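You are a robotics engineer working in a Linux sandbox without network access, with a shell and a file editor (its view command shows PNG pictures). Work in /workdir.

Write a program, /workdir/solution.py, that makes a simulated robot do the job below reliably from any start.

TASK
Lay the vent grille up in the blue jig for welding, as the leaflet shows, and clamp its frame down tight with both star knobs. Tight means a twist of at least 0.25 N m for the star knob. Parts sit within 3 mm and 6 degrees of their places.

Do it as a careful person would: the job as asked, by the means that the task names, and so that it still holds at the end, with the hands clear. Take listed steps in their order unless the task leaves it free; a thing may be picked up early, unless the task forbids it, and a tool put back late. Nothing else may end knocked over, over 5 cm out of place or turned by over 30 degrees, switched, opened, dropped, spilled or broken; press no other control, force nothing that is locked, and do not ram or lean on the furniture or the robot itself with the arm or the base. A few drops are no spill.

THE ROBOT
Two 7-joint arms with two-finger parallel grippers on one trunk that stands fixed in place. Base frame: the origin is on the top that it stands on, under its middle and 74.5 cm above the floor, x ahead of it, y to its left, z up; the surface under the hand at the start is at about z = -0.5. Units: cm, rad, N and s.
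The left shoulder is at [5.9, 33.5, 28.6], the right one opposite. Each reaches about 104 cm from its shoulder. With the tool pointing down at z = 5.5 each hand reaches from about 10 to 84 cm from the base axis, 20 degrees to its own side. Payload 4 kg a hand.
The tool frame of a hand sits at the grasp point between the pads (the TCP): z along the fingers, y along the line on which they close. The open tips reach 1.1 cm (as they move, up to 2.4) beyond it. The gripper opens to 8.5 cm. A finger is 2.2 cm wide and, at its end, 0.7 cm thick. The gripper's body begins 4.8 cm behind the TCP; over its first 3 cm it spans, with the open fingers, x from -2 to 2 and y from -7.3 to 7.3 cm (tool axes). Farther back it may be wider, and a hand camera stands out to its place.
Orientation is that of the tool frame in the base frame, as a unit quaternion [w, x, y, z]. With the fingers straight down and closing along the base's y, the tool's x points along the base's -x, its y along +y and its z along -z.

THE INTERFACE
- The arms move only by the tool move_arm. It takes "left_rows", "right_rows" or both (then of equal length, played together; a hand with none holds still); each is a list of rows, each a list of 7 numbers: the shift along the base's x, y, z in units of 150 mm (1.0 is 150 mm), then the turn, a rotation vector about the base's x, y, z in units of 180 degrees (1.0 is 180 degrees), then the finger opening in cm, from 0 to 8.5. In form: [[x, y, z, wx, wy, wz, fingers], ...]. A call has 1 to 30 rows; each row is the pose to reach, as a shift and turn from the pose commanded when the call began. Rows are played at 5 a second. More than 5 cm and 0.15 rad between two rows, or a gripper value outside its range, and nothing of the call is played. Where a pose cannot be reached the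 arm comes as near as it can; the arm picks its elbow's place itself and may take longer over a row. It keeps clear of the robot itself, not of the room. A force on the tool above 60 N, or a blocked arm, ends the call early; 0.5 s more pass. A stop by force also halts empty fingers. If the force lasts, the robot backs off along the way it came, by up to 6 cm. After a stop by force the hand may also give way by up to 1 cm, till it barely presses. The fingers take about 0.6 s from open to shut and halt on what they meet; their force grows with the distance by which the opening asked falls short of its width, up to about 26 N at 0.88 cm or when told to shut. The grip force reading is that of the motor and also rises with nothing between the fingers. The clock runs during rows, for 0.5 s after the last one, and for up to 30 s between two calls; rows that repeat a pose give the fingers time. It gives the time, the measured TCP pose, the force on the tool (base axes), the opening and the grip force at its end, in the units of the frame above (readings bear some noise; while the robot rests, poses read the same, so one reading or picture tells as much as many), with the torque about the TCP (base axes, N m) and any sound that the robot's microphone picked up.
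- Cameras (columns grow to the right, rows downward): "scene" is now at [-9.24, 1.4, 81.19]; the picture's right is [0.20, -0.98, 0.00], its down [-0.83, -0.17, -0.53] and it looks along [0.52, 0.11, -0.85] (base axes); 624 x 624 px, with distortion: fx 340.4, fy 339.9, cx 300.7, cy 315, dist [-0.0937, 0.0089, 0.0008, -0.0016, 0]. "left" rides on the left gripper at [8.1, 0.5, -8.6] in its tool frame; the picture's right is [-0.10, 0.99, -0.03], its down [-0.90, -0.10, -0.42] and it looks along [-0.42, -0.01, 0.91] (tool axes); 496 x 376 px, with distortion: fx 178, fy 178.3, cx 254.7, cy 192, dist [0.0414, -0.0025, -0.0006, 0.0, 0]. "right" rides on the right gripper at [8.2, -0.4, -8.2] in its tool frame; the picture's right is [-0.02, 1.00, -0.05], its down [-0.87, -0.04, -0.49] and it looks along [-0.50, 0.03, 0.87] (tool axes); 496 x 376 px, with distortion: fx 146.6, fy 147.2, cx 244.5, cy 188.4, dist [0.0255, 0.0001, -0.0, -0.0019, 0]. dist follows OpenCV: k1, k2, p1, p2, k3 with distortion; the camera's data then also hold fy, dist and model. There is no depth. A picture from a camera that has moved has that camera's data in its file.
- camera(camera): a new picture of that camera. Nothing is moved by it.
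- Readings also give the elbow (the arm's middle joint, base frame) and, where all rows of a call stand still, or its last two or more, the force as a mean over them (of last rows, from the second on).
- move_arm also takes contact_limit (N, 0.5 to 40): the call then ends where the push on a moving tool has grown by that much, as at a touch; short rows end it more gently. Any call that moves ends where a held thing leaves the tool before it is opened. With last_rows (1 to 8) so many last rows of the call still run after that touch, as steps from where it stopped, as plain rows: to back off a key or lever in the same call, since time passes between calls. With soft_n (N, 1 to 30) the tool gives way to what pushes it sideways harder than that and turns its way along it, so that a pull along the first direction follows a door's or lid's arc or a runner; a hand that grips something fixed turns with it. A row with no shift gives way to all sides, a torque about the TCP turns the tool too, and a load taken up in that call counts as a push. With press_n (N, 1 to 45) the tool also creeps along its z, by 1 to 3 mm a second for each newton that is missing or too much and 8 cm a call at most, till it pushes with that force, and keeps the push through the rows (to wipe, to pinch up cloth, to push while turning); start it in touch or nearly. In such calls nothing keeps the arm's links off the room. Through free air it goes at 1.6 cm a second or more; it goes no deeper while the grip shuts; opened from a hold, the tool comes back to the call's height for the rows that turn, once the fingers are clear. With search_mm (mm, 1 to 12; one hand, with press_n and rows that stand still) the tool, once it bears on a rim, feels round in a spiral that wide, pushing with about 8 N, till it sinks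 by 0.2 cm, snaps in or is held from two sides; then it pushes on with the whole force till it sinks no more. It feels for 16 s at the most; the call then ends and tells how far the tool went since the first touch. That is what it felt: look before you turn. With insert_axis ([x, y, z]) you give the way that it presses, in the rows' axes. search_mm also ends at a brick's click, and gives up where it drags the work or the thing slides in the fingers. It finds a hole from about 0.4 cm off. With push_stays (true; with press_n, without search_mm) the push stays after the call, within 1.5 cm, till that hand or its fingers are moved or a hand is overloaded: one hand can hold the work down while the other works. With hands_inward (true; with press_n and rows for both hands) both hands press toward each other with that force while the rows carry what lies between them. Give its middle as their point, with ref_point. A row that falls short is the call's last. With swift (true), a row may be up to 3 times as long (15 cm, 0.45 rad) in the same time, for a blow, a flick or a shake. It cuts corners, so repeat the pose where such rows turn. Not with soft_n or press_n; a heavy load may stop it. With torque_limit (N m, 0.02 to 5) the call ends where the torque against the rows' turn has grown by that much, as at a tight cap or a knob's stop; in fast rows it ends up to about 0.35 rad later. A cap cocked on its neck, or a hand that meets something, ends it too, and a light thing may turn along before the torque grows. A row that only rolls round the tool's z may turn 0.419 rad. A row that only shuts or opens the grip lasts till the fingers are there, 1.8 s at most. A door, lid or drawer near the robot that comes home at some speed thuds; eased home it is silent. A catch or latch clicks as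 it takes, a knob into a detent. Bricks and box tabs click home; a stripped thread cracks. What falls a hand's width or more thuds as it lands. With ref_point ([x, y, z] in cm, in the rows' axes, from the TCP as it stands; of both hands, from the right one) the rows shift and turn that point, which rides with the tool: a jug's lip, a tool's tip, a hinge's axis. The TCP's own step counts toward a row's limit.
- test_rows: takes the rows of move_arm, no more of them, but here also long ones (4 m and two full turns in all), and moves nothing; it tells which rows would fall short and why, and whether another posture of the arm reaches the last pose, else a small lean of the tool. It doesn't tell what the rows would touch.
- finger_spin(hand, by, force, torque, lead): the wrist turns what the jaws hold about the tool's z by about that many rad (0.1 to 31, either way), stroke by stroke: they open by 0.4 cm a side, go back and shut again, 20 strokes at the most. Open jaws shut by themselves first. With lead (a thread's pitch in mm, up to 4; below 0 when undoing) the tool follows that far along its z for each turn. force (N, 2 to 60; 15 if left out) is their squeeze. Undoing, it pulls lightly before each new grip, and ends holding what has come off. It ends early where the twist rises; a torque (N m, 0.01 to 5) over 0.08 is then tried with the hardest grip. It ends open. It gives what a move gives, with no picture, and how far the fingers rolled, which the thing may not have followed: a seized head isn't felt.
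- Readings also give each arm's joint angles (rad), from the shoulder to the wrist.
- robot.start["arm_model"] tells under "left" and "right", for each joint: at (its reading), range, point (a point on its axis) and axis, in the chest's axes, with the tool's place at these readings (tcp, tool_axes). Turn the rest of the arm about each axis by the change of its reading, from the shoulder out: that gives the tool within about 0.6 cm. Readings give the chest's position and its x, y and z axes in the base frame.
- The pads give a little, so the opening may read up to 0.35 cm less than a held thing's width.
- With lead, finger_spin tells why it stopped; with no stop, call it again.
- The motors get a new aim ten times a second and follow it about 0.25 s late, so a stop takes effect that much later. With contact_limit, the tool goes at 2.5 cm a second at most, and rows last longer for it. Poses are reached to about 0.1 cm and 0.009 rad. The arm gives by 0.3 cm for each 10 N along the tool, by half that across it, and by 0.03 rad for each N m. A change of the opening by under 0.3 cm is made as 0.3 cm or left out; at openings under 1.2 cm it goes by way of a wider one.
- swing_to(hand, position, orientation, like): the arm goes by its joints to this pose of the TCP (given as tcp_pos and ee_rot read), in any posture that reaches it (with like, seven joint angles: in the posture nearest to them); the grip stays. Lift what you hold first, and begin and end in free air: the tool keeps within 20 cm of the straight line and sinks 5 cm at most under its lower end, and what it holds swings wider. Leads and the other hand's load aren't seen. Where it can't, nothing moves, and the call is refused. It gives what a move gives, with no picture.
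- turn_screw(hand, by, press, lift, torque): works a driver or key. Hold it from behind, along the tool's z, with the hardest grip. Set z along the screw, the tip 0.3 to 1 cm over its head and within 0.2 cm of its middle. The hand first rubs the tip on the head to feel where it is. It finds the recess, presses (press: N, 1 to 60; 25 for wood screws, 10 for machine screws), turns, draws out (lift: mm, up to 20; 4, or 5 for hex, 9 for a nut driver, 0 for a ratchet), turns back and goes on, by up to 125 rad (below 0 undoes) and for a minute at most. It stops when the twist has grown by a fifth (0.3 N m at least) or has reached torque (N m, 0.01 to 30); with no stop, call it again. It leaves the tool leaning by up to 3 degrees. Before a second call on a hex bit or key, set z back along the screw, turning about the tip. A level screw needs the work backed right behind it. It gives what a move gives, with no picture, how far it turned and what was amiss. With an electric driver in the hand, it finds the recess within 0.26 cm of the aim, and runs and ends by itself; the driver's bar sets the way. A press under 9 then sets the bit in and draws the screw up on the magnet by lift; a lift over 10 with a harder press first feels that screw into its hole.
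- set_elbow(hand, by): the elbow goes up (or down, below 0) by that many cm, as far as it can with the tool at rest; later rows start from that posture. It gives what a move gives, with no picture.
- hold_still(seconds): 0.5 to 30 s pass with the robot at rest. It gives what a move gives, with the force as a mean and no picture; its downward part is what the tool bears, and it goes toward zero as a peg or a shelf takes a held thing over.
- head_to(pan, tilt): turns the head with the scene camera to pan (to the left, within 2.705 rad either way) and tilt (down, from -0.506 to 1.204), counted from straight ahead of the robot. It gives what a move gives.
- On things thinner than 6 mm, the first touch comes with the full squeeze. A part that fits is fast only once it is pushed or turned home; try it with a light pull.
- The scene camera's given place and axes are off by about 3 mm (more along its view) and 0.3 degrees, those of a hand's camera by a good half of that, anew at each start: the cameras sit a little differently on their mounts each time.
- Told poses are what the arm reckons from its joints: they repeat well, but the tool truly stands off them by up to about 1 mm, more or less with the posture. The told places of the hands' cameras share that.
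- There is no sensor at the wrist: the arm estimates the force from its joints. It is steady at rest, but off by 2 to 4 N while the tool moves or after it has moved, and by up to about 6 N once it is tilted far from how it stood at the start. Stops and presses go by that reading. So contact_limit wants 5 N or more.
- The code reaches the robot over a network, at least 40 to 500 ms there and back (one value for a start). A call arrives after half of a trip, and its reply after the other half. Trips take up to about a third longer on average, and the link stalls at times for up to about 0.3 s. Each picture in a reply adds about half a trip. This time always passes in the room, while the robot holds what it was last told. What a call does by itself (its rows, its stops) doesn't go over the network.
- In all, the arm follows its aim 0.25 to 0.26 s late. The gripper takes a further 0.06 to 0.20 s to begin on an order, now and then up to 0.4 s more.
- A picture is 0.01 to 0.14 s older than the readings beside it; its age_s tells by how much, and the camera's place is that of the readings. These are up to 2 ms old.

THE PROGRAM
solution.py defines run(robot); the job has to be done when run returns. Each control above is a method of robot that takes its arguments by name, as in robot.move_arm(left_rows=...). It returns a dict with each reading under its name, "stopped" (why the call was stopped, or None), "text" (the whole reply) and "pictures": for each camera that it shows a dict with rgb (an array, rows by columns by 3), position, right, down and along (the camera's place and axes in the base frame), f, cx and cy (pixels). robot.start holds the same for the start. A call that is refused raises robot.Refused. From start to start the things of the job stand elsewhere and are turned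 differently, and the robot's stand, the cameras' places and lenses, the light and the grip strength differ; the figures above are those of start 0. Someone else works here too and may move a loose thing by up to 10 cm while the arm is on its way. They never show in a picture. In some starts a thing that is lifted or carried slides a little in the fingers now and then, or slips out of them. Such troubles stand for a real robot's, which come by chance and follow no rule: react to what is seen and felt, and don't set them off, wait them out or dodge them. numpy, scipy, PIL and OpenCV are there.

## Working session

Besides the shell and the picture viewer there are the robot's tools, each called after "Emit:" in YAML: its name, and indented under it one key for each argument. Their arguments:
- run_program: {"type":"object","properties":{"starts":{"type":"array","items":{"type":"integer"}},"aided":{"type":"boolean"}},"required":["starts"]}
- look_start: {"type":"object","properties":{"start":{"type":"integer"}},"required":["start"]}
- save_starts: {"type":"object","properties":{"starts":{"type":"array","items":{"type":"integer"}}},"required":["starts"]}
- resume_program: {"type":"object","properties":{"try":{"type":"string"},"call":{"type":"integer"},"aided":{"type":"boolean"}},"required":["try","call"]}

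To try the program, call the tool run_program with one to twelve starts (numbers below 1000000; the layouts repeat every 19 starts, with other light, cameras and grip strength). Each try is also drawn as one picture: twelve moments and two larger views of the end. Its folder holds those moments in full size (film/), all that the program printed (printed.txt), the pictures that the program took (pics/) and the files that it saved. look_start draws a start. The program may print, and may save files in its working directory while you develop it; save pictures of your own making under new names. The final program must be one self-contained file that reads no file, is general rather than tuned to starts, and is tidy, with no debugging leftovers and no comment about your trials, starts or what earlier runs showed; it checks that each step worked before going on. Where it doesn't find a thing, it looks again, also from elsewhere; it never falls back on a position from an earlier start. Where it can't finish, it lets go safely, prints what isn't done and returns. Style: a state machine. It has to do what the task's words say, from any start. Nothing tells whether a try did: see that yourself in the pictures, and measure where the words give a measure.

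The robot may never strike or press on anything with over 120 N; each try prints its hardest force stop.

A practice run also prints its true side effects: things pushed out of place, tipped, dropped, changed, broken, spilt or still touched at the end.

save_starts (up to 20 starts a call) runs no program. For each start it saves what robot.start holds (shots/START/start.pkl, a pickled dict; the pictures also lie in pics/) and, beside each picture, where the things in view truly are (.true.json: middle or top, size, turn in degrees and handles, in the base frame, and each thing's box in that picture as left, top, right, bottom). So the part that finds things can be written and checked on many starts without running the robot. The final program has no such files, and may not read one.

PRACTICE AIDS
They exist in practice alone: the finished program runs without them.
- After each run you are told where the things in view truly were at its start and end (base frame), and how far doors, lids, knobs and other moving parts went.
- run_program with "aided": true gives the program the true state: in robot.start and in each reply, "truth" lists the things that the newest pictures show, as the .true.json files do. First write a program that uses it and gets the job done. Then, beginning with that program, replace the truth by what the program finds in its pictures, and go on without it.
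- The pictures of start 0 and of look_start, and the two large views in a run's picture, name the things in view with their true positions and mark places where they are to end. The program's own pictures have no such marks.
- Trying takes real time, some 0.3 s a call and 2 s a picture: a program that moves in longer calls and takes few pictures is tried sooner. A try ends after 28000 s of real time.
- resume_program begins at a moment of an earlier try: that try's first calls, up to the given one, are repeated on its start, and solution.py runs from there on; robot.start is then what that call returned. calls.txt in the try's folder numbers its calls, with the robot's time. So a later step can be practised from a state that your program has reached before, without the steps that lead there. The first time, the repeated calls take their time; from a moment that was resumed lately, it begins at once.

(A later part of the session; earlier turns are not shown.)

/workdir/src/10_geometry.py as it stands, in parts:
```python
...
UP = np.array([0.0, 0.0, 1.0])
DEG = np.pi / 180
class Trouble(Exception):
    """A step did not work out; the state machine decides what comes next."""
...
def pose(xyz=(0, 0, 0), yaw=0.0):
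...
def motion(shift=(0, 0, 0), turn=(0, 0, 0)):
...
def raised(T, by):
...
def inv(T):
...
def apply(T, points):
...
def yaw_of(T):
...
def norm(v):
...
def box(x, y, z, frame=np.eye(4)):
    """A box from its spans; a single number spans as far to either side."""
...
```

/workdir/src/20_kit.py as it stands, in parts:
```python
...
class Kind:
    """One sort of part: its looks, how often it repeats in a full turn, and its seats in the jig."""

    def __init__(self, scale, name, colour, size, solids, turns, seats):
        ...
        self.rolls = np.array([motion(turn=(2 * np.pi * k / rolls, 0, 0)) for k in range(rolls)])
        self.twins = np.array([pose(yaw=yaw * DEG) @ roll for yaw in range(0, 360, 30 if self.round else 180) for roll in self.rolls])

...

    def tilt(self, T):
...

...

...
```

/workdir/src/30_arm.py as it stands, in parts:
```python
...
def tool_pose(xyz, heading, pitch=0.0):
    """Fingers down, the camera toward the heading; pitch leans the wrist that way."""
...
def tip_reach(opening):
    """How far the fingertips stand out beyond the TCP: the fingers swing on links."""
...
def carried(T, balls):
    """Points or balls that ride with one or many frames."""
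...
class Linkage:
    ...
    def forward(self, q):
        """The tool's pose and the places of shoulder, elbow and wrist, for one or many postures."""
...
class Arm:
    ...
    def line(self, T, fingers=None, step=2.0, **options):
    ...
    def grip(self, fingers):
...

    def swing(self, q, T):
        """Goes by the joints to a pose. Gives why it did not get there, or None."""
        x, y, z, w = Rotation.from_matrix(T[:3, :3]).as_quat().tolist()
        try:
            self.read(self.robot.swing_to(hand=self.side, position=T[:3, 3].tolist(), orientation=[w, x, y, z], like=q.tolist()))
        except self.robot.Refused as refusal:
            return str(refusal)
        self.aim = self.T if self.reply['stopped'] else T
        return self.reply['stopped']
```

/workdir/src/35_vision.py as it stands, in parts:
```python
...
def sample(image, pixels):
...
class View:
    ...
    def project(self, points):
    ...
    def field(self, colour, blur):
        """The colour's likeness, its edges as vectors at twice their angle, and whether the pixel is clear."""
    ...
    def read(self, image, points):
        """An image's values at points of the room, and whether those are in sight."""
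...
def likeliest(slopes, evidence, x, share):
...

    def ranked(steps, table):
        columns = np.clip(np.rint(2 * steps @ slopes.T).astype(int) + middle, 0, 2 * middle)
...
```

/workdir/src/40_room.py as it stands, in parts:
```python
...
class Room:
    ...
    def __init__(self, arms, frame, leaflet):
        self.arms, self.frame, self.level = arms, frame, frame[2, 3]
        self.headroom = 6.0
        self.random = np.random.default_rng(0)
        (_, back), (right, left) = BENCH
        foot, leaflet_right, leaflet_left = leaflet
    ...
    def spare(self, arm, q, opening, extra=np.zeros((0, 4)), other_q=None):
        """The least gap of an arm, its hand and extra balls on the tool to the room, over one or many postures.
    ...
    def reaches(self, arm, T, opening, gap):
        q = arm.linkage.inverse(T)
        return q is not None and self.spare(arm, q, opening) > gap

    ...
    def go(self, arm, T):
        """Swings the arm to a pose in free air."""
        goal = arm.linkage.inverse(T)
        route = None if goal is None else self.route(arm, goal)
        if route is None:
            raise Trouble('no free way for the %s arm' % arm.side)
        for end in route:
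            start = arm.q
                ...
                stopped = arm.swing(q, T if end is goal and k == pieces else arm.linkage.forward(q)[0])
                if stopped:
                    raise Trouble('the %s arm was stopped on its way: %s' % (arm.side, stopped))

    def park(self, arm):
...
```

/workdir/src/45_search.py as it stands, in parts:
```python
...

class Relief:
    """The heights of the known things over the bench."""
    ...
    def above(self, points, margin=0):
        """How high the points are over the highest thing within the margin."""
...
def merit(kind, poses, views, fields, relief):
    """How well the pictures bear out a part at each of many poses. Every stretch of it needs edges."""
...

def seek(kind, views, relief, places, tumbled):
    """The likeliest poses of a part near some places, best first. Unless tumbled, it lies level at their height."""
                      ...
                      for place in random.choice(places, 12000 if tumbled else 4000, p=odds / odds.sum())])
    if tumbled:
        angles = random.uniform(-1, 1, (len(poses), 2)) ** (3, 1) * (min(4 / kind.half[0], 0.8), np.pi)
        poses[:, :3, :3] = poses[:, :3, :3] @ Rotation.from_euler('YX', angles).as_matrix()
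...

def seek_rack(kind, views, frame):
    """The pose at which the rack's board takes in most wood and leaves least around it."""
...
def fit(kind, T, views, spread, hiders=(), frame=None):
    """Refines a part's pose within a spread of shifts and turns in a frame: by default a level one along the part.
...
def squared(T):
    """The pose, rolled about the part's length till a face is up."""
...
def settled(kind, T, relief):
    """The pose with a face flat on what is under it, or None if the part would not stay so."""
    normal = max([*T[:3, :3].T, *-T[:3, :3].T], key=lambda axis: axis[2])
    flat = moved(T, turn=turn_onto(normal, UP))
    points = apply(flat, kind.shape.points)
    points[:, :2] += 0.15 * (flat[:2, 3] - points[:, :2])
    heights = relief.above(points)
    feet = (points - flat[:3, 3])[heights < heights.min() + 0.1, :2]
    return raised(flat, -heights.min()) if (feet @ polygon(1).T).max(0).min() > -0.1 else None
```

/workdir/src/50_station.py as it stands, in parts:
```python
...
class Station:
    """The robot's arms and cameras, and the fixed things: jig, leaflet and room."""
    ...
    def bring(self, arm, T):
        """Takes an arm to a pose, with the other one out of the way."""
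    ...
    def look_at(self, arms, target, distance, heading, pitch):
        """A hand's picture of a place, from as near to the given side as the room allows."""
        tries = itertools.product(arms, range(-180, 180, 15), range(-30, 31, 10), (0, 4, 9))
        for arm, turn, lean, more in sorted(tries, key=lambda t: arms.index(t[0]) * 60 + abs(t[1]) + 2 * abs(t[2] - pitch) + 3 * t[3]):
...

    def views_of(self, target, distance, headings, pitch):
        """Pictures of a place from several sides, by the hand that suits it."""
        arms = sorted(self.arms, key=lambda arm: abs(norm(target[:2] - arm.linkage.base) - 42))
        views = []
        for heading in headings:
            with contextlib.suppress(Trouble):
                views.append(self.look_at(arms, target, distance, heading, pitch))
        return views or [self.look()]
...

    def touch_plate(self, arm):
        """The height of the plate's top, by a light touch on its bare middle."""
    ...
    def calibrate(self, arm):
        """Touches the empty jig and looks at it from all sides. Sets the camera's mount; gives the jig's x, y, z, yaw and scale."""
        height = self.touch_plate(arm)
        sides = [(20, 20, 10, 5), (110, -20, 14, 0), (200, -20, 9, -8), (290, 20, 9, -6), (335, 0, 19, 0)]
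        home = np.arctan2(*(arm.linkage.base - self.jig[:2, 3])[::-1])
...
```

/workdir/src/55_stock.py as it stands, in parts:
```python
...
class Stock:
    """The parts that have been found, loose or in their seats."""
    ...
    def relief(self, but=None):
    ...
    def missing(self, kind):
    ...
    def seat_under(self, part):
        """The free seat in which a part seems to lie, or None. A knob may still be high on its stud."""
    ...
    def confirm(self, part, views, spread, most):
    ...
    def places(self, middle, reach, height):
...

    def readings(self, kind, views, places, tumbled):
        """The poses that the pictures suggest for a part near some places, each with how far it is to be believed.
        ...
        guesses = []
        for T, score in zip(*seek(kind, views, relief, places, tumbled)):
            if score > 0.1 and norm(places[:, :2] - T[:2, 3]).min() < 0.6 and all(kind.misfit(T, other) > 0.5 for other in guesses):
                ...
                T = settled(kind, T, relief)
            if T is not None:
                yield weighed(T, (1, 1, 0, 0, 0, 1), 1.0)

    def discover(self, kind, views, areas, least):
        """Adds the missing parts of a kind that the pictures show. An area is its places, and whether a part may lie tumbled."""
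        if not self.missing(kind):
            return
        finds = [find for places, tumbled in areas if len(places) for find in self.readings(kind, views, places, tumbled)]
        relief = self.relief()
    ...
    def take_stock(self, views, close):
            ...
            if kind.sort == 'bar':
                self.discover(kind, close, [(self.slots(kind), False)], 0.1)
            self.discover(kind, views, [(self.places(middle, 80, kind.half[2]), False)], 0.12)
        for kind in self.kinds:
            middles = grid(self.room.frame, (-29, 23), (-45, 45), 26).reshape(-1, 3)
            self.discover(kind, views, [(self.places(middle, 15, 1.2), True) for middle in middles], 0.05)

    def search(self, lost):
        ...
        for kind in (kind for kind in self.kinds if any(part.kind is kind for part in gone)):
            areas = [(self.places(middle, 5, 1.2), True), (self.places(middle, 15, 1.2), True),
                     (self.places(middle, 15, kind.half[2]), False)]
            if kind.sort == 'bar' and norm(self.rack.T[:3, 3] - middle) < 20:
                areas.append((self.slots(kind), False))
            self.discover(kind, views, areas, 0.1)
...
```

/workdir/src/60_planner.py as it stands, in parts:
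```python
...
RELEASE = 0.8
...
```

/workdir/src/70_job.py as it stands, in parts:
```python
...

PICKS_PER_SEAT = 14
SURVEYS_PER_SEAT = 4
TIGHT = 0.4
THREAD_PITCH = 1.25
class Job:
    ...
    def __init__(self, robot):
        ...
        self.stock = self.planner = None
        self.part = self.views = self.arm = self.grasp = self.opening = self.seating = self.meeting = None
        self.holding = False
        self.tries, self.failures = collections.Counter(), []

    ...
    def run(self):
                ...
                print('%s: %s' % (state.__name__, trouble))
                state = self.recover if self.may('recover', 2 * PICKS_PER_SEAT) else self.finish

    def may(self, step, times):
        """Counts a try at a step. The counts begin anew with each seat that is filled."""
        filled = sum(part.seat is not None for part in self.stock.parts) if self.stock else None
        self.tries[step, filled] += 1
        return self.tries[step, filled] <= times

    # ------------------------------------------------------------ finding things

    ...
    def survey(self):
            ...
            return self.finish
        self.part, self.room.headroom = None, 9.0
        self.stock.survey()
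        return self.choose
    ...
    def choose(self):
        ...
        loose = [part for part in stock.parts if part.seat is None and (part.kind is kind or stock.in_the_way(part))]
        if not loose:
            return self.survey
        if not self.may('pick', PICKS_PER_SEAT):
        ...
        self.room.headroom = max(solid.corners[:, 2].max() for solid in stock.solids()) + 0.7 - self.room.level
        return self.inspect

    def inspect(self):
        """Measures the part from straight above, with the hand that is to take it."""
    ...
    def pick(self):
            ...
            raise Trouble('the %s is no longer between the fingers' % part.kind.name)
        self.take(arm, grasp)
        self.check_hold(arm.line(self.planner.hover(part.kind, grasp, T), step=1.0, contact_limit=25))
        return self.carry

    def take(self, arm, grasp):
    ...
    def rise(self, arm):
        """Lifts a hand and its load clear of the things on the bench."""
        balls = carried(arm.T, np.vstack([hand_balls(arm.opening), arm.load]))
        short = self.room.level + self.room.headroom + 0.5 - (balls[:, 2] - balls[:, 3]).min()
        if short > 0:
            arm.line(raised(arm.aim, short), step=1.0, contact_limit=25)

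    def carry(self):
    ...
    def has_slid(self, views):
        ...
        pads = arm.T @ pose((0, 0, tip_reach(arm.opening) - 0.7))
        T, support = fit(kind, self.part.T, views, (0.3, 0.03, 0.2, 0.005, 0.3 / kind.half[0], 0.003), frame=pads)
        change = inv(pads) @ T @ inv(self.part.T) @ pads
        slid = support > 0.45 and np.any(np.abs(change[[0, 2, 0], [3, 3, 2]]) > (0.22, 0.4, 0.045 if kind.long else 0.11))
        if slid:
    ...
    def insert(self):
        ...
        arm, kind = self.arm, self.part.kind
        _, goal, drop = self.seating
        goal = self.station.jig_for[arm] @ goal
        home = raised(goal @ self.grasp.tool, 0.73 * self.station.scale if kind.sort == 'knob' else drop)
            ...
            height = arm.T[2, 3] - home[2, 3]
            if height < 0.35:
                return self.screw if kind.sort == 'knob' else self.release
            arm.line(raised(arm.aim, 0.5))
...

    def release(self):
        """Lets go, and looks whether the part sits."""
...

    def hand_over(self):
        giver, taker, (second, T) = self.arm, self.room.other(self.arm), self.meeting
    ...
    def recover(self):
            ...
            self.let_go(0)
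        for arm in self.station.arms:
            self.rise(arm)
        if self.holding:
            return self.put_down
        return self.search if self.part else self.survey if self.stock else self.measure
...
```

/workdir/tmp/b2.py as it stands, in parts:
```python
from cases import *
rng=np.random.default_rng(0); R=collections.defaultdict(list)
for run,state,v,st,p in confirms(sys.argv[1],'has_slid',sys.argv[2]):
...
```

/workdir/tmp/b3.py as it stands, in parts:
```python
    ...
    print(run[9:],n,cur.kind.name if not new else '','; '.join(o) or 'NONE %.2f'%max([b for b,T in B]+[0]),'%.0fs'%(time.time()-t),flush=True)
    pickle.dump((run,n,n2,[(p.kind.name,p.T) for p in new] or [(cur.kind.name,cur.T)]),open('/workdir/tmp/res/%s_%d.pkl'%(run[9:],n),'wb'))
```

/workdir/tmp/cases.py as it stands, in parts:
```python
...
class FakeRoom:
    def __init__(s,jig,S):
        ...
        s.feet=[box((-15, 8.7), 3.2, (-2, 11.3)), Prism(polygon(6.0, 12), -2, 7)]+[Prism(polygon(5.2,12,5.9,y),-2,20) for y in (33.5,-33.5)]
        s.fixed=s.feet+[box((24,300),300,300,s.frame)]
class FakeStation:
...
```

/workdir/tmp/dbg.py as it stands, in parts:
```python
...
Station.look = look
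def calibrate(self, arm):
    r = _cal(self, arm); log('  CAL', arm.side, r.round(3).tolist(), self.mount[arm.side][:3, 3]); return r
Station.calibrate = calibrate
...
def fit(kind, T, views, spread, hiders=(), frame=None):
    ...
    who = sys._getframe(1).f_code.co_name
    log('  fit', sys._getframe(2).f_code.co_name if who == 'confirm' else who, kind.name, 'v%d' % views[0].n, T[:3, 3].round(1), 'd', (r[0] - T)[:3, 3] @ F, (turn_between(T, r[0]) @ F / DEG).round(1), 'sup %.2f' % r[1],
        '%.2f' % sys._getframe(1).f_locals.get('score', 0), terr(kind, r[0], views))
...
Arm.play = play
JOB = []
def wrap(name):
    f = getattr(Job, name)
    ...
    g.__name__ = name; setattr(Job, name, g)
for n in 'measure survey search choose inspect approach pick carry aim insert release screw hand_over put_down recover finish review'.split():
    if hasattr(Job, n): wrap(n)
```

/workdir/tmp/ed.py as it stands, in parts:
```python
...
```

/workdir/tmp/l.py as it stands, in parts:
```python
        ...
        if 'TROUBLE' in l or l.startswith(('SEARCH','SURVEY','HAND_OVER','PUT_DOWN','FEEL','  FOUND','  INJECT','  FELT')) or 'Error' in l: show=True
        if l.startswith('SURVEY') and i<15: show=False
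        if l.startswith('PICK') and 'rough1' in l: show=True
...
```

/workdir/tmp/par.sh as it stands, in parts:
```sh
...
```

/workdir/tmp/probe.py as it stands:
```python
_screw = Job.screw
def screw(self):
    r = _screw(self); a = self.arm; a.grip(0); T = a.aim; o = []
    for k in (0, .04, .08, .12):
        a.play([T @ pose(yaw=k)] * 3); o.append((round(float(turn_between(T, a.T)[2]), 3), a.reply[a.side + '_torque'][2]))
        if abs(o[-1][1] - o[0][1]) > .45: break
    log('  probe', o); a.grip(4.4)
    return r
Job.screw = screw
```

View /workdir/tmp/o.png

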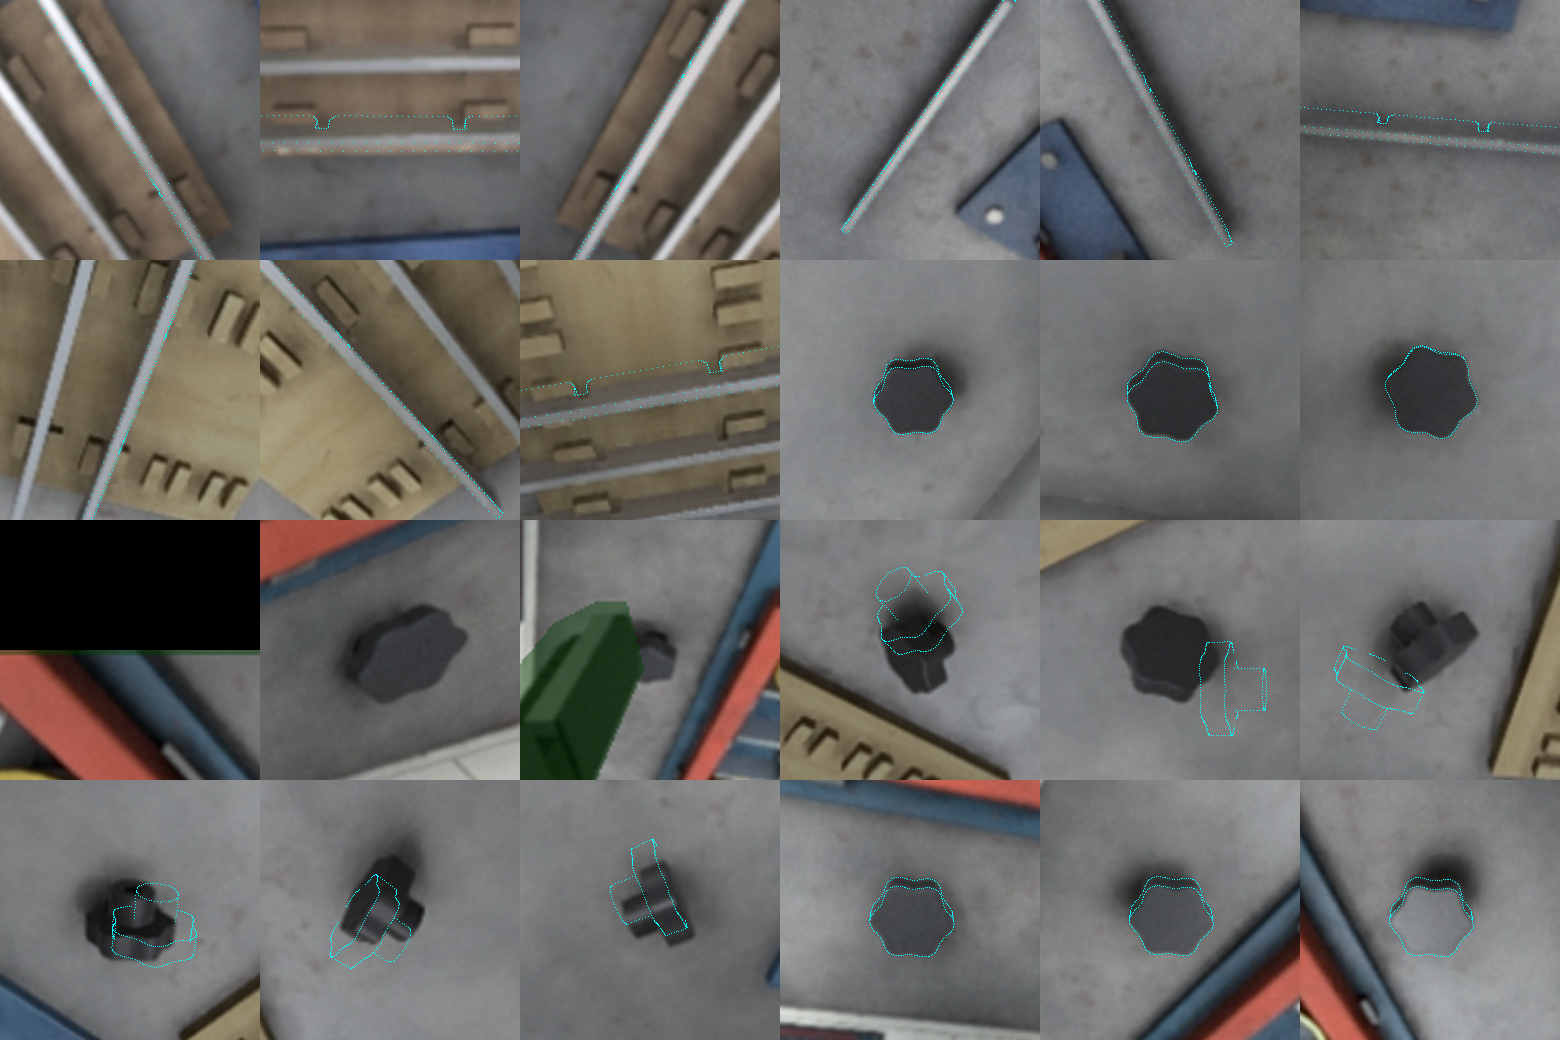

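```bash
cd /workdir/tmp && export OMP_NUM_THREADS=1 OPENBLAS_NUM_THREADS=1; python3 - <<'E'
from ed import sub
sub('tmp/cases.py',"box((24,300),300,300,s.frame)","box((25,300),21,300,s.frame)")
sub('tmp/b3.py',"or [(cur.kind.name,cur.T)])","or [(cur.kind.name,max(B+[(-1,cur.T)],key=lambda b:b[0])[1])])")
E
./par.sh b3.py '011_start18' "[(18,158),(18,164),(18,170),(18,182),(18,188)]"; python3 d3.py 011 "(18,164),(18,170),(18,182),(18,188)"
```

```text
18 158  knob b0.42/0.00 [-0.0, -0.1, -0.1] yaw0 tilt 0/0 6s
18 164 knob NONE 0.08 5s
18 170 knob NONE 0.09 5s
18 182 knob NONE 0.08 5s
18 188 knob NONE 0.09 4s
18 164 57 sup 0.35 merit 0.22 bare 0.22 [0.91, 0.99, 0.78]
18 170 57 sup 0.34 merit 0.19 bare 0.19 [0.97, 0.97, 0.87]
18 182 90 sup 0.36 merit 0.13 bare 0.18 [0.99, 0.74, 0.86]
18 188 90 sup 0.31 merit 0.10 bare 0.15 [0.95, 0.87, 0.97]
```

View /workdir/tmp/o.png

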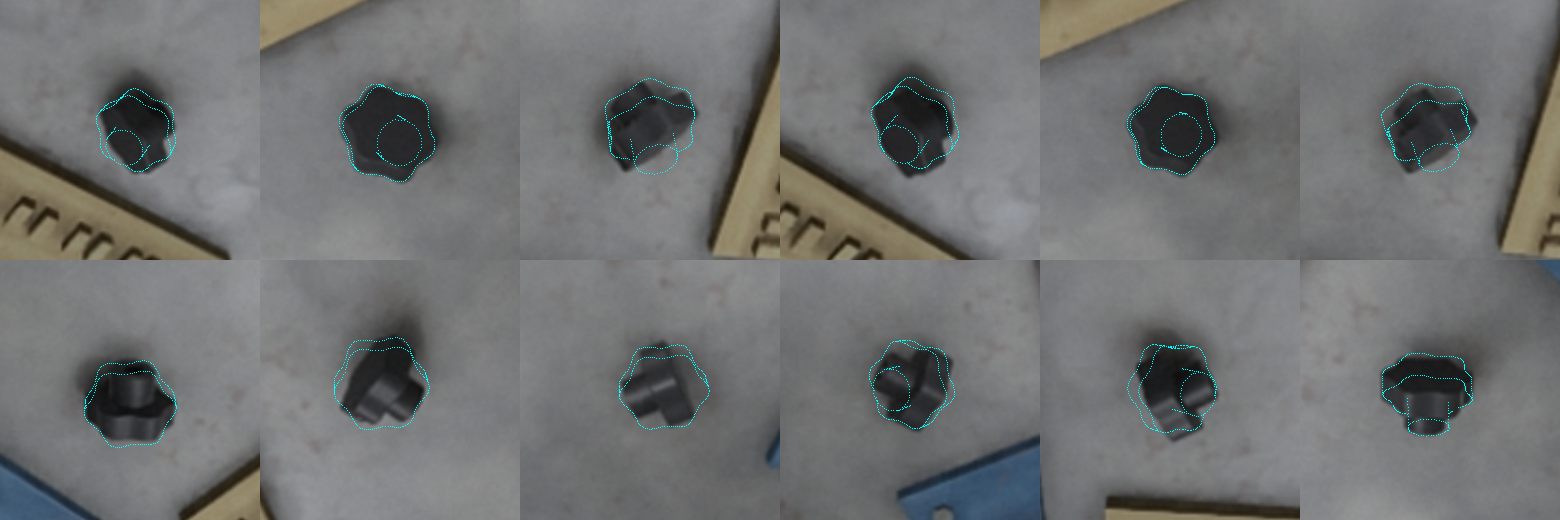

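```bash
cd /workdir/tmp && python3 - <<'E'
from ed import sub
sub('20',"        self.twins = ","        rests = {'tube': (0,), 'bar': (0, 90, 180), 'knob': (0, 57, 90, 180)}.get(self.sort, (0, 90))\n        self.rests = np.array([motion(turn=(roll * DEG, 0, 0)) for roll in rests])\n        self.twins = ",
"its looks, how often it repeats in a full turn, and its seats in the jig.","its looks, how often it repeats in a full turn, the ways it can rest, and its seats in the jig.")
sub('45',('def seek(kind','def seek_rack'),'''def seek(kind, views, relief, places, lie):
    """The likeliest poses of a part near some places, best first. It lies UPRIGHT at their height,
    RESTING in any of its ways on what is there, or TUMBLED anyhow."""
    random, tumbled = np.random.default_rng(0), lie == TUMBLED
    sizes = [view.focal[0] / norm(view.T[:3, 3] - places[norm(places - view.T[:3, 3]).argmin()]) for view in views]

    def fields(blur):
        return [view.field(kind.colour, blur * size) for view, size in zip(views, sizes)]

    seen = np.array([sample(field, view.project(places)) for view, field in zip(views, fields(0.3 + kind.half[1] / 4))])
    odds = ((seen[..., 0] * seen[..., 3]).sum(0) / (seen[..., 3].sum(0) + 0.1)) ** 3 + 1e-9
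    poses = np.array([pose(place, random.uniform(0, 2 * np.pi))
                      for place in random.choice(places, 4000 if lie == UPRIGHT else 12000, p=odds / odds.sum())])
    if tumbled:
        angles = random.uniform(-1, 1, (len(poses), 3)) ** (3, 1, 1) * (min(4 / kind.half[0], 0.8), np.pi, np.pi * kind.round)
        poses[:, :3, :3] = poses[:, :3, :3] @ Rotation.from_euler('YXZ', angles).as_matrix()
    elif lie == RESTING:
        poses = poses @ random.choice(kind.rests, len(poses))
    if lie != UPRIGHT:
        poses[:, 2, 3] -= relief.above(carried(poses, kind.shape.points[kind.shape.few])).min(1)
    steps = np.r_[1 + kind.half[0] / 6, 1, 1, 1 / np.sqrt((kind.half ** 2).sum() - kind.half ** 2)]
    steps *= (1, 1, tumbled, tumbled, tumbled, 1)
    scores = merit(kind, poses, views, fields(0.6), relief)
    for keep, brood, blur in ((400, 6, 0.5), (150, 12, 0.25), (50, 20, 0.12), (20, 30, 0.06)):
        poses = poses[np.argsort(-scores)[:1500]]
        beside = np.tril(norm(poses[:, None, :2, 3] - poses[:, :2, 3]) < 1.5, -1)
        alike = beside & (poses[:, :3, 2] @ poses[:, :3, 2].T > 0.9)
        poses, maps = poses[(alike.sum(1) < keep / 25) & (beside.sum(1) < keep / 4)][:keep], fields(blur)
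        for _ in range(6 if tumbled else 3):
            change = random.normal(size=(len(poses), brood, 6)) * (random.random((len(poses), brood, 6)) < 0.6)
            change *= steps * (blur + 0.05) * np.linspace(0, 3, brood)[:, None]
            moves = np.tile(np.eye(4), (len(poses), brood, 1, 1))
            moves[..., :3, :3] = Rotation.from_rotvec(change[..., 3:].reshape(-1, 3)).as_matrix().reshape(-1, brood, 3, 3)
            moves[..., :3, 3] = change[..., :3]
            frames = np.array([[pose(T[:3, 3], yaw_of(T))] for T in poses])
            young = frames @ moves @ (inv(frames) @ poses[:, None])
            scores = merit(kind, young.reshape(-1, 4, 4), views, maps, relief).reshape(-1, brood)
            poses, scores = young[np.arange(len(young)), scores.argmax(1)], scores.max(1)
    order = np.argsort(-scores)
    return poses[order], scores[order]


''',"class Relief:","UPRIGHT, RESTING, TUMBLED = range(3)\n\n\nclass Relief:")
sub('55',"def readings(self, kind, views, places, tumbled)","def readings(self, kind, views, places, lie)","relief, places, tumbled)):","relief, places, lie)):",
("            if tumbled:\n","            if T is not None:"),'''            if lie == TUMBLED:
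                belief, T = weighed(T, 1, 0.45 if kind.long else 0.7)
                yield belief, T
                if not kind.round:
                    belief, T = weighed(squared(T), (1, 2, 2, 0, 1, 1), 0.75)
                    yield belief, T
            if lie != UPRIGHT:
                T = settled(kind, T, relief)
''',"An area is its places, and whether a part may lie tumbled.","An area is its places, and how a part may lie there.",
"for places, tumbled in areas if len(places) for find in self.readings(kind, views, places, tumbled)","for places, lie in areas if len(places) for find in self.readings(kind, views, places, lie)",
"[(self.slots(kind), False)], 0.1","[(self.slots(kind), UPRIGHT)], 0.1","kind.half[2]), False)], 0.12","kind.half[2]), UPRIGHT)], 0.12",
"[(self.places(middle, 15, 1.2), True) for middle in middles]","[(self.places(middle, 15, 1.2), lie) for middle in middles for lie in (RESTING, TUMBLED)]",
("            areas = [(self.places(middle, 5","            if kind.sort == 'bar' and"),'''            areas = [(self.places(middle, reach, 1.2), lie) for reach in (5, 15) for lie in (RESTING, TUMBLED)]
''',"areas.append((self.slots(kind), False))","areas.append((self.slots(kind), UPRIGHT))")
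sub('45',('    """The pose with a face flat','    flat = moved'),'''    """The nearest pose in which the part rests level on what is under it, or None if it would not stay so."""
    ups = (kind.rests[:, None] @ kind.twins)[..., 2, :3].reshape(-1, 3)
    normal = max(ups @ T[:3, :3].T, key=lambda axis: axis[2])
''',"    points[:, :2] += 0.15 * (flat[:2, 3] - points[:, :2])\n","    points[:, :2] += (0.15 if kind.long else 0.04) * (flat[:2, 3] - points[:, :2])\n")
E
time ./par.sh b3.py '011_start[018]*' | cut -c1-100
```

```text
0 24  long tube b0.47/0.08 [0.0, -0.1, -0.0] yaw-0 tilt 0/0 9s
0 48  short tube b0.55/0.06 [-0.0, -0.0, -0.0] yaw-0 tilt 0/0 9s
0 89  ring b0.26/0.03 [0.0, -0.0, -0.0] yaw-0 tilt 0/0 9s
8 60  short bar b0.23/0.05 [-0.1, -0.0, 0.0] yaw-0 tilt 0/0 20s
8 74  short bar b0.33/0.07 [-0.1, 0.0, 0.0] yaw-0 tilt 0/0 17s
10 54  long bar b0.11/0.10 [22.0, -21.0, 1.6] yaw-20 tilt 134/0 15s
10 55 long bar NONE 0.06 8s
10 59 long bar NONE 0.03 10s
10 126  clamp b0.30/0.01 [0.0, 0.0, -0.0] yaw-0 tilt 0/0 9s
10 137  knob b0.17/0.03 [-0.0, -0.0, 0.0] yaw1 tilt 0/0 9s
10 152  knob b0.13/0.02 [-6.9, -16.6, 0.0] yaw9 tilt 0/0 8s
12 59  short bar b0.30/0.09 [0.0, -0.0, 0.0] yaw0 tilt 0/0 19s
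12 67  short bar b0.22/0.12 [-0.1, 0.1, 0.0] yaw0 tilt 180/0 16s
16 90  ring b0.33/0.03 [-0.1, -0.1, 0.0] yaw-0 tilt 21/21 11s
16 96  ring b0.50/0.17 [-0.0, 0.0, -0.0] yaw0 tilt 0/0 14s
16 108  ring b0.48/0.16 [0.0, 0.0, -0.0] yaw-0 tilt 0/0 13s
16 143 knob NONE 0.07 12s
16 146 knob NONE 0.07 12s
16 149 knob NONE 0.03 11s
18 65  short bar b0.26/0.15 [0.0, 0.0, 0.0] yaw-0 tilt 0/0 21s
18 71  short bar b0.24/0.14 [-0.1, 0.0, 0.0] yaw-1 tilt 0/0 22s
18 81  short bar b0.46/0.04 [0.1, 0.0, -0.0] yaw0 tilt 0/0 20s
18 105  ring b0.40/0.00 [0.0, -0.0, -0.1] yaw-0 tilt 0/0 7s
18 122  ring b0.40/0.02 [-0.0, 0.0, -0.1] yaw-0 tilt 0/0 14s
18 158  knob b0.42/0.00 [-0.0, -0.1, -0.1] yaw0 tilt 0/0 9s
18 164  knob b0.38/0.00 [-0.0, -0.0, -0.1] yaw0 tilt 57/57 8s
18 170  knob b0.39/0.00 [-0.0, -0.0, -0.1] yaw-16 tilt 57/57 7s
18 176  knob b0.48/0.00 [0.1, -0.1, -0.2] yaw-0 tilt 180/180 5s
18 182 knob NONE 0.09 9s
18 188 knob NONE 0.09 7s
18 194  knob b0.45/0.00 [-0.0, -0.1, -0.1] yaw-1 tilt 0/0 8s
18 200  knob b0.35/0.00 [-0.0, -0.0, -0.1] yaw-0 tilt 0/0 6s
18 206  knob b0.39/0.00 [-0.0, -0.1, -0.1] yaw-0 tilt 0/0 8s
18 212  knob b0.35/0.00 [-0.0, -0.1, -0.1] yaw0 tilt 0/0 7s
real	3m26.257s
user	6m10.952s
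sys	0m17.420s
```

```bash
cd /workdir/tmp && python3 - <<'E'
from ed import sub
sub('45',"feet = (points - flat[:3, 3])[","feet = (points - apply(flat, kind.shape.core.mean(0) * (0, 0, 1)))[")
sub('55',"yield weighed(T, (1, 1, 0, 0, 0, 1), 1.0)","yield weighed(T, (1, 1, 0, 0, 0, 1), 1.0 if kind.tilt(T) < 3 else 0.7)")
sub('30',('    def swing(',None),'''    def swing(self, q, T):
        """Goes by the joints to a pose; if that is refused, by rows along the same way. Gives why it did not get there, or None."""
        x, y, z, w = Rotation.from_matrix(T[:3, :3]).as_quat().tolist()
        try:
            self.read(self.robot.swing_to(hand=self.side, position=T[:3, 3].tolist(), orientation=[w, x, y, z], like=q.tolist()))
        except self.robot.Refused:
            way = [*self.linkage.forward(np.linspace(self.q, q, 61)[1:-1])[0], T]
            return self.play(way[:30], contact_limit=15) or self.play(way[30:], contact_limit=15)
        self.aim = self.T if self.reply['stopped'] else T
        return self.reply['stopped']
''')
sub('40',"        self.headroom = 6.0\n","        self.headroom = 6.0\n        self.barred = {arm: [] for arm in arms}\n",
"return q is not None and self.spare(arm, q, opening) > gap","return q is not None and all(norm(q - bad) > 0.2 for bad in self.barred[arm]) and self.spare(arm, q, opening) > gap",
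"                if stopped:\n","                if stopped:\n                    self.barred[arm].append(goal)\n",
"        if route is None:\n            raise","        if route is None:\n            self.barred[arm] += [] if goal is None else [goal]\n            raise",
'"""Swings the arm to a pose in free air."""','"""Swings the arm to a pose in free air. A posture that it fails to get to is not chosen again."""')
sub('50',('        tries = itertools.product(arms','    def views_of'),'''        def cost(option):
            arm, turn, lean, more, aside, gap = option
            return 60 * arms.index(arm) + abs(turn) + 2 * abs(lean - pitch) + 3 * more + 12 * abs(aside) - 15 * gap

        options = itertools.product(arms, range(-180, 180, 15), range(-30, 31, 10), (0, 4, 9), (0, 6, -6), (4, 2))
        failed = 0
        for arm, turn, lean, more, aside, gap in sorted(options, key=cost):
            T = tool_pose(target, heading + turn * DEG, lean * DEG) @ pose((-1, aside, -distance - more))
            if T[2, 3] > self.room.level + self.room.headroom + 2.4 and failed < 3 and self.room.reaches(arm, T, 8.5, gap):
                with contextlib.suppress(Trouble):
                    self.bring(arm, T)
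                    arm.grip(8.5)
                    return self.look(arm)
                failed += 1
        raise Trouble('no hand can get a look at that place')

''',('    def touch_plate','    def calibrate'),'''    def touch(self, arms, place, heading):
        """The height of a thing's top at about a place, by a light touch with shut fingers."""
        high = max(self.room.level + self.room.headroom + 1 - place[2], 3)
        for gap, pitch, turn, arm in itertools.product((3, 1), (0, 10, -10), sorted(range(-180, 180, 30), key=abs), arms):
            T = tool_pose(place + 1.1 * abs(pitch) * DEG * UP, heading + turn * DEG, pitch * DEG) @ pose((0, 0, -tip_reach(0)))
            if all(self.room.reaches(arm, raised(T, height), 4, gap) for height in (-1, high)):
                arm.grip(0)
                self.bring(arm, raised(T, high))
                if not arm.line(raised(T, 1.8), contact_limit=9):
                    arm.line(raised(T, -1.5), step=0.1, contact_limit=7)
                sunk = T[2, 3] - arm.T[2, 3]
                arm.line(raised(T, high))
                return place[2] - sunk
        raise Trouble('no hand can touch that place')

''',"        height = self.touch_plate(arm)\n","        height = self.touch([arm], self.jig[:3, 3], yaw_of(self.jig))\n        if height < self.jig[2, 3] - 1.4:\n            raise Trouble('the %s hand does not feel the plate' % arm.side)\n",
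"    def views_of(self, target","    def handiest(self, place):\n        return sorted(self.arms, key=lambda arm: abs(norm(place[:2] - arm.linkage.base) - 42))\n\n    def views_of(self, target",
"        arms = sorted(self.arms, key=lambda arm: abs(norm(target[:2] - arm.linkage.base) - 42))\n","","self.look_at(arms, target, distance, heading, pitch))","self.look_at(self.handiest(target), target, distance, heading, pitch))")
sub('70',"        self.holding = False\n        self.tries","        self.holding = self.doubtful = False\n        self.tries",
("        if not loose:\n","        def rank"),'''        if not loose or not self.may(('pick since survey', self.count('survey')), PICKS_PER_SURVEY):
            return self.survey

''',"PICKS_PER_SEAT = 14\nSURVEYS_PER_SEAT = 4\n","PICKS_PER_SURVEY = 7\nSURVEYS_PER_SEAT = 4\nTROUBLES_PER_SEAT = 40\n","2 * PICKS_PER_SEAT","TROUBLES_PER_SEAT",
('    def may(','    # ------------------------------------------------------------ finding'),'''    def may(self, step, times):
        """Counts a try at a step. The counts begin anew with each seat that is filled."""
        self.tries[step] += 1
        return self.tries[step] <= times

''',"self.may(('pick since survey', self.count('survey')), PICKS_PER_SURVEY)","self.may('pick', PICKS_PER_SURVEY)",
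"        self.part, self.room.headroom = None, 9.0\n","        self.part, self.room.headroom, self.tries['pick'] = None, 9.0, 0\n",
"        return self.inspect\n\n    def inspect","        self.seat = stock.seat_under(self.part)\n        return self.inspect if self.seat is None or self.part.kind.sort == 'knob' else self.feel\n\n    def inspect",
"self.opening = self.seating","self.opening = self.seat = self.seating",
"        self.take(arm, grasp)\n        self.check_hold(","        self.take(arm, grasp)\n        if part.kind.sort == 'knob' and self.seat is not None:\n            return self.screw\n        self.check_hold(",
"(0.3, 0.03, 0.2, 0.005","(0.3, 0.03, 0.3, 0.005","slid = support > 0.45 and","slid = support > 0.55 and","> (0.22, 0.4, 0.045","> (0.25, 0.3, 0.045",
"        _, goal, drop = self.seating\n","        self.seat, goal, drop = self.seating\n",
"            if height < 0.35:\n","            if height < 0.45 - drop / 10:\n                self.doubtful = np.any(offset) or height > 0.2 or norm(self.grasp.tool[:2, 3]) > 4\n",
('    def release(','    def hand_over'),'''    def screw(self):
        """Spins the knob down its stud till it is tight, and tries it once more."""
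        arm, tight = self.arm, False
        self.holding, self.doubtful, arm.load = False, True, np.zeros((0, 4))
        for _ in range(11):
            reply = arm.spin(7.0, TIGHT, THREAD_PITCH)
            was_tight, tight = tight, 'torque asked for' in (reply['stopped'] or '')
            if was_tight and tight:
                return self.release
            if reply['stopped'] and not tight:
                break
        raise Trouble('the knob does not get tight')

    def release(self):
        """Lets go, and looks whether the part sits."""
        part = self.part
        self.let_go(RELEASE)
        self.rise(self.arm)
        self.arm.grip(8.5)
        part.T = self.station.jig @ part.kind.seats[self.seat]
        if part.kind.sort != 'knob' and self.stock.confirm(part, [self.station.look(self.arm)], 0.1, 0.4) is None:
            return self.search
        return self.feel if self.doubtful else self.tick_off

    def feel(self):
        """Taps a part in its seat at both ends: that settles it, and tells whether it is all the way down."""
        station, part, (length, _, height) = self.station, self.part, self.part.kind.half
        T, reach = station.jig @ part.kind.seats[self.seat], length - min(1.5, length / 4)
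        ends = apply(T, [(reach, 0, height), (-reach, 0, height)])
        front, back = (station.touch(station.handiest(end), end, yaw_of(T) + np.pi / 2) - end[2] for end in ends)
        if min(front, back) < -0.4:
            raise Trouble('the %s is not in its seat' % part.kind.name)
        if max(front, back) < 0.3:
            return self.tick_off
        part.T = T @ motion((0, 0, (front + back) / 2), (0, np.arctan2(back - front, 2 * reach), 0))
        return self.inspect

    def tick_off(self):
        part = self.part
        part.seat, part.T = self.seat, self.station.jig @ part.kind.seats[self.seat]
        self.part, self.failures, self.stock.phantoms = None, [], []
        self.tries.clear()
        self.room.barred.clear()
        return self.choose

''',("        for arm in self.station.arms:\n            self.rise(arm)\n","        if self.holding:\n            return self.put_down"),'''        for arm in self.station.arms if self.room else ():
            if self.rise(arm) and self.holding and arm is self.arm:
                self.let_go(RELEASE)
                self.rise(arm)
''','''clear of the things on the bench."""''','''clear of the things on the bench. Gives why it could not, or None."""''',
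"        if short > 0:\n            arm.line(raised(arm.aim, short), step=1.0, contact_limit=25)\n","        return arm.line(raised(arm.aim, short), step=1.0, contact_limit=25) if short > 0 else None\n")
sub('40',"{arm: [] for arm in arms}","collections.defaultdict(list)")
sub('tmp/dbg.py',"    log('  fit', sys","    if who == 'weighed': return r\n    log('  fit', sys","finish review'","finish feel tick_off'",
"JOB = []\n",'''JOB = []; BELIEFS = []
_readings, _discover, _touch, _views_of = Stock.readings, Stock.discover, Station.touch, Station.views_of
def readings(s, *a):
    for b, T in _readings(s, *a): BELIEFS.append((b, T)); yield b, T
def discover(s, kind, views, areas, least):
    BELIEFS[:] = []; n = len(s.parts); _discover(s, kind, views, areas, least)
    for p in s.parts[n:]:
        log('  FOUND' if sys._getframe(1).f_code.co_name == 'search' else '  found', kind.name, 'v%d' % views[0].n, p.T[:3, 3].round(1), 'b %.2f' % [b for b, T in BELIEFS if T is p.T][0], terr(kind, p.T, views))
    if s.missing(kind): log('  FOUND no', kind.name, 'best %.2f' % max([b for b, T in BELIEFS] + [0]))
def views_of(s, *a):
    r = _views_of(s, *a); log('  views v%d-%d' % (r[0].n, r[-1].n)); return r
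def touch(s, arms, place, h):
    r = _touch(s, arms, place, h); log('  FELT %.2f' % (r - place[2])); return r
Stock.readings, Stock.discover, Station.touch, Station.views_of = readings, discover, touch, views_of
''',"    r = _cal(self, arm); log","    r = _cal(self, arm); log")
sub('tmp/l.py',"'FEEL',","","if l.startswith('SURVEY') and i<15: show=False","if l.startswith(('SURVEY','  FELT')) and i<12: show=False\n        if l.startswith('  found') and float(re.search(r' b (\\S+)',l)[1])<.16: show=True")
E
cat > b4.py <<'E'
# replay first surveys
from cases import *
import b3
part,of=eval(sys.argv[2])
for j,f in enumerate(sorted(glob.glob('/workdir/runs/%s/log.txt'%sys.argv[1]))):
    if j%of!=part: continue
    run=f.split('/')[-2]; s=open(f).read(); a=re.search(r'seek_rack rack v(\d+)',s); b=re.search(r'survey rack v(\d+)',s)
    if not b: continue
    a,b=int(a[1]),int(b[1]); views=[lv(run,i) for i in range(a,b)]; close=[lv(run,i) for i in range(b,b+3)]
    st,_=stock_of(lv(run,b+3)); st.parts=[]; b3.B[:]=[]; t=time.time(); st.take_stock(views,close); tr=[t for v in views+close for t in v.truth or []]; o=[]
    for p in st.parts:
        bl=[b for b,T in b3.B if T is p.T][0]; e=err(p.kind,p.T,tr)
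        o.append('%s%.2f%s'%(''.join(w[0] for w in p.kind.name.split()),bl,'' if e is None or norm(e[:3])<.35 else '!%.1f'%norm(e[:3])))
    print(run[9:],' '.join(o),len(o),'%.0fs'%(time.time()-t),flush=True)
E
./par.sh b3.py '011_start1[28]' "[(12,67),(18,182),(18,188)]"; time ./par.sh b4.py '011_start*'
```

```text
12 67  short bar b0.21/0.11 [0.1, 0.0, 0.0] yaw0 tilt 0/0 16s
18 182 knob NONE 0.09 8s
18 188 knob NONE 0.09 8s
0 lt0.47 lt0.42 st0.46 st0.45 lb0.41 lb0.28 sb0.51 sb0.43 sb0.20 r0.45 r0.42 r0.39 r0.27 c0.42 c0.31 k0.34!39.1 k0.33 17 14s
8 lt0.42 lt0.40 st0.53 st0.46 lb0.36 lb0.31 sb0.48 sb0.36 sb0.24 r0.46 r0.45 r0.42 r0.39 c0.49 c0.48 k0.31!21.4 k0.29 17 17s
9 lt0.47 lt0.38 st0.58 st0.48 lb0.27 sb0.37 sb0.33 sb0.21 r0.61 r0.49 r0.41 r0.40 c0.66 c0.53 k0.41 k0.38 lb0.29!19.9 17 110s
10 lt0.43 lt0.40 st0.54 st0.46 lb0.27 lb0.18 sb0.63 sb0.36 sb0.23 r0.51 r0.34 r0.23 c0.57 c0.48 k0.33 k0.27 r0.14 17 69s
12 lt0.47 lt0.44 st0.54 st0.36 lb0.29 lb0.20 sb0.45 sb0.32 sb0.23 r0.35 r0.29 r0.29 r0.28 c0.48 c0.47 k0.35!56.4 k0.29 17 16s
16 lt0.27 lt0.24 st0.48 st0.37 lb0.31 lb0.23 sb0.49 sb0.37 sb0.31 r0.47 r0.40 r0.38 r0.15!0.4 c0.44 c0.41 k0.34 k0.22!32.1 17 84s
18 lt0.38 lt0.38 st0.54 st0.52 lb0.34 lb0.31 sb0.47 sb0.37 sb0.29 r0.40 r0.36 r0.32 r0.22 c0.43 c0.43 k0.40 k0.39!46.8 17 17s
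real	4m23.251s
user	5m14.410s
sys	0m14.663s
```

```bash
cd /workdir/tmp && export OMP_NUM_THREADS=1 OPENBLAS_NUM_THREADS=1; cat > d4.py <<'E'
from cases import *
views=[lv('011_start18',i) for i in (182,183,184)]; st,cur=stock_of(views[0]); K=cur.kind; st.parts.remove(cur)
t=[t for t in views[0].truth if 'knob' in t['name']][0]; print(t,st.room.level)
P,S=seek(K,views,st.relief(),st.places(np.array(t['centre']),5,1.2),RESTING)
for T,s in list(zip(P,S))[:6]: print(T[:3,3],K.tilt(T)/DEG,s,settled(K,T,st.relief()) is not None,fit(K,T,views,(.3,.3,.2,.1,.1,.1))[1])
close=[lv('011_start9',i) for i in (19,20,21)]; st,_=stock_of(lv('011_start9',22)); st.parts=[]; K=st.kinds[2]
for b,T in st.readings(K,close,st.slots(K),UPRIGHT): print('%.2f'%b,err(K,T,close[0].truth),np.mean(st.relief().above(apply(T, K.shape.core), 0.2) < -0.2))
sheet([overlay(v,[(st.rack.kind.shape,st.rack.T,False)],1) for v in close],3)
E
python3 d4.py
```

```text
{'name': 'star knob', 'centre': [44.8, -19.9, 1.7], 'size': [4.1, 3.7, 2.6], 'yaw': -150.0, 'tilt': 90, 'foot_top_z': [-1.0, 4.4]} -0.14516538468259554
[ 44.572 -19.52    1.137] 8.537736462515939e-07 0.2772267460823059 True 0.6217821815763874
[ 44.415 -19.761   1.314] 57.0 0.27148914337158203 True 0.45703160417625477
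[ 45.085 -19.242   1.055] 179.99999879258172 0.23220320045948029 True 0.5782716951611785
0.27 [-0.02  0.01  0.06  0.25  0.    0.  ] 0.03333333333333333
0.02 [ 1.83  5.53  0.06 -0.2   0.    0.  ] 0.0
0.01 [2.28 7.35 0.06 0.22 0.   0.  ] 0.03333333333333333
0.00 [-0.57 -1.13  0.06  0.38  0.    0.  ] 0.16666666666666666
0.00 [ 2.11 12.93  0.06 -6.5   0.    0.  ] 0.06666666666666667
```

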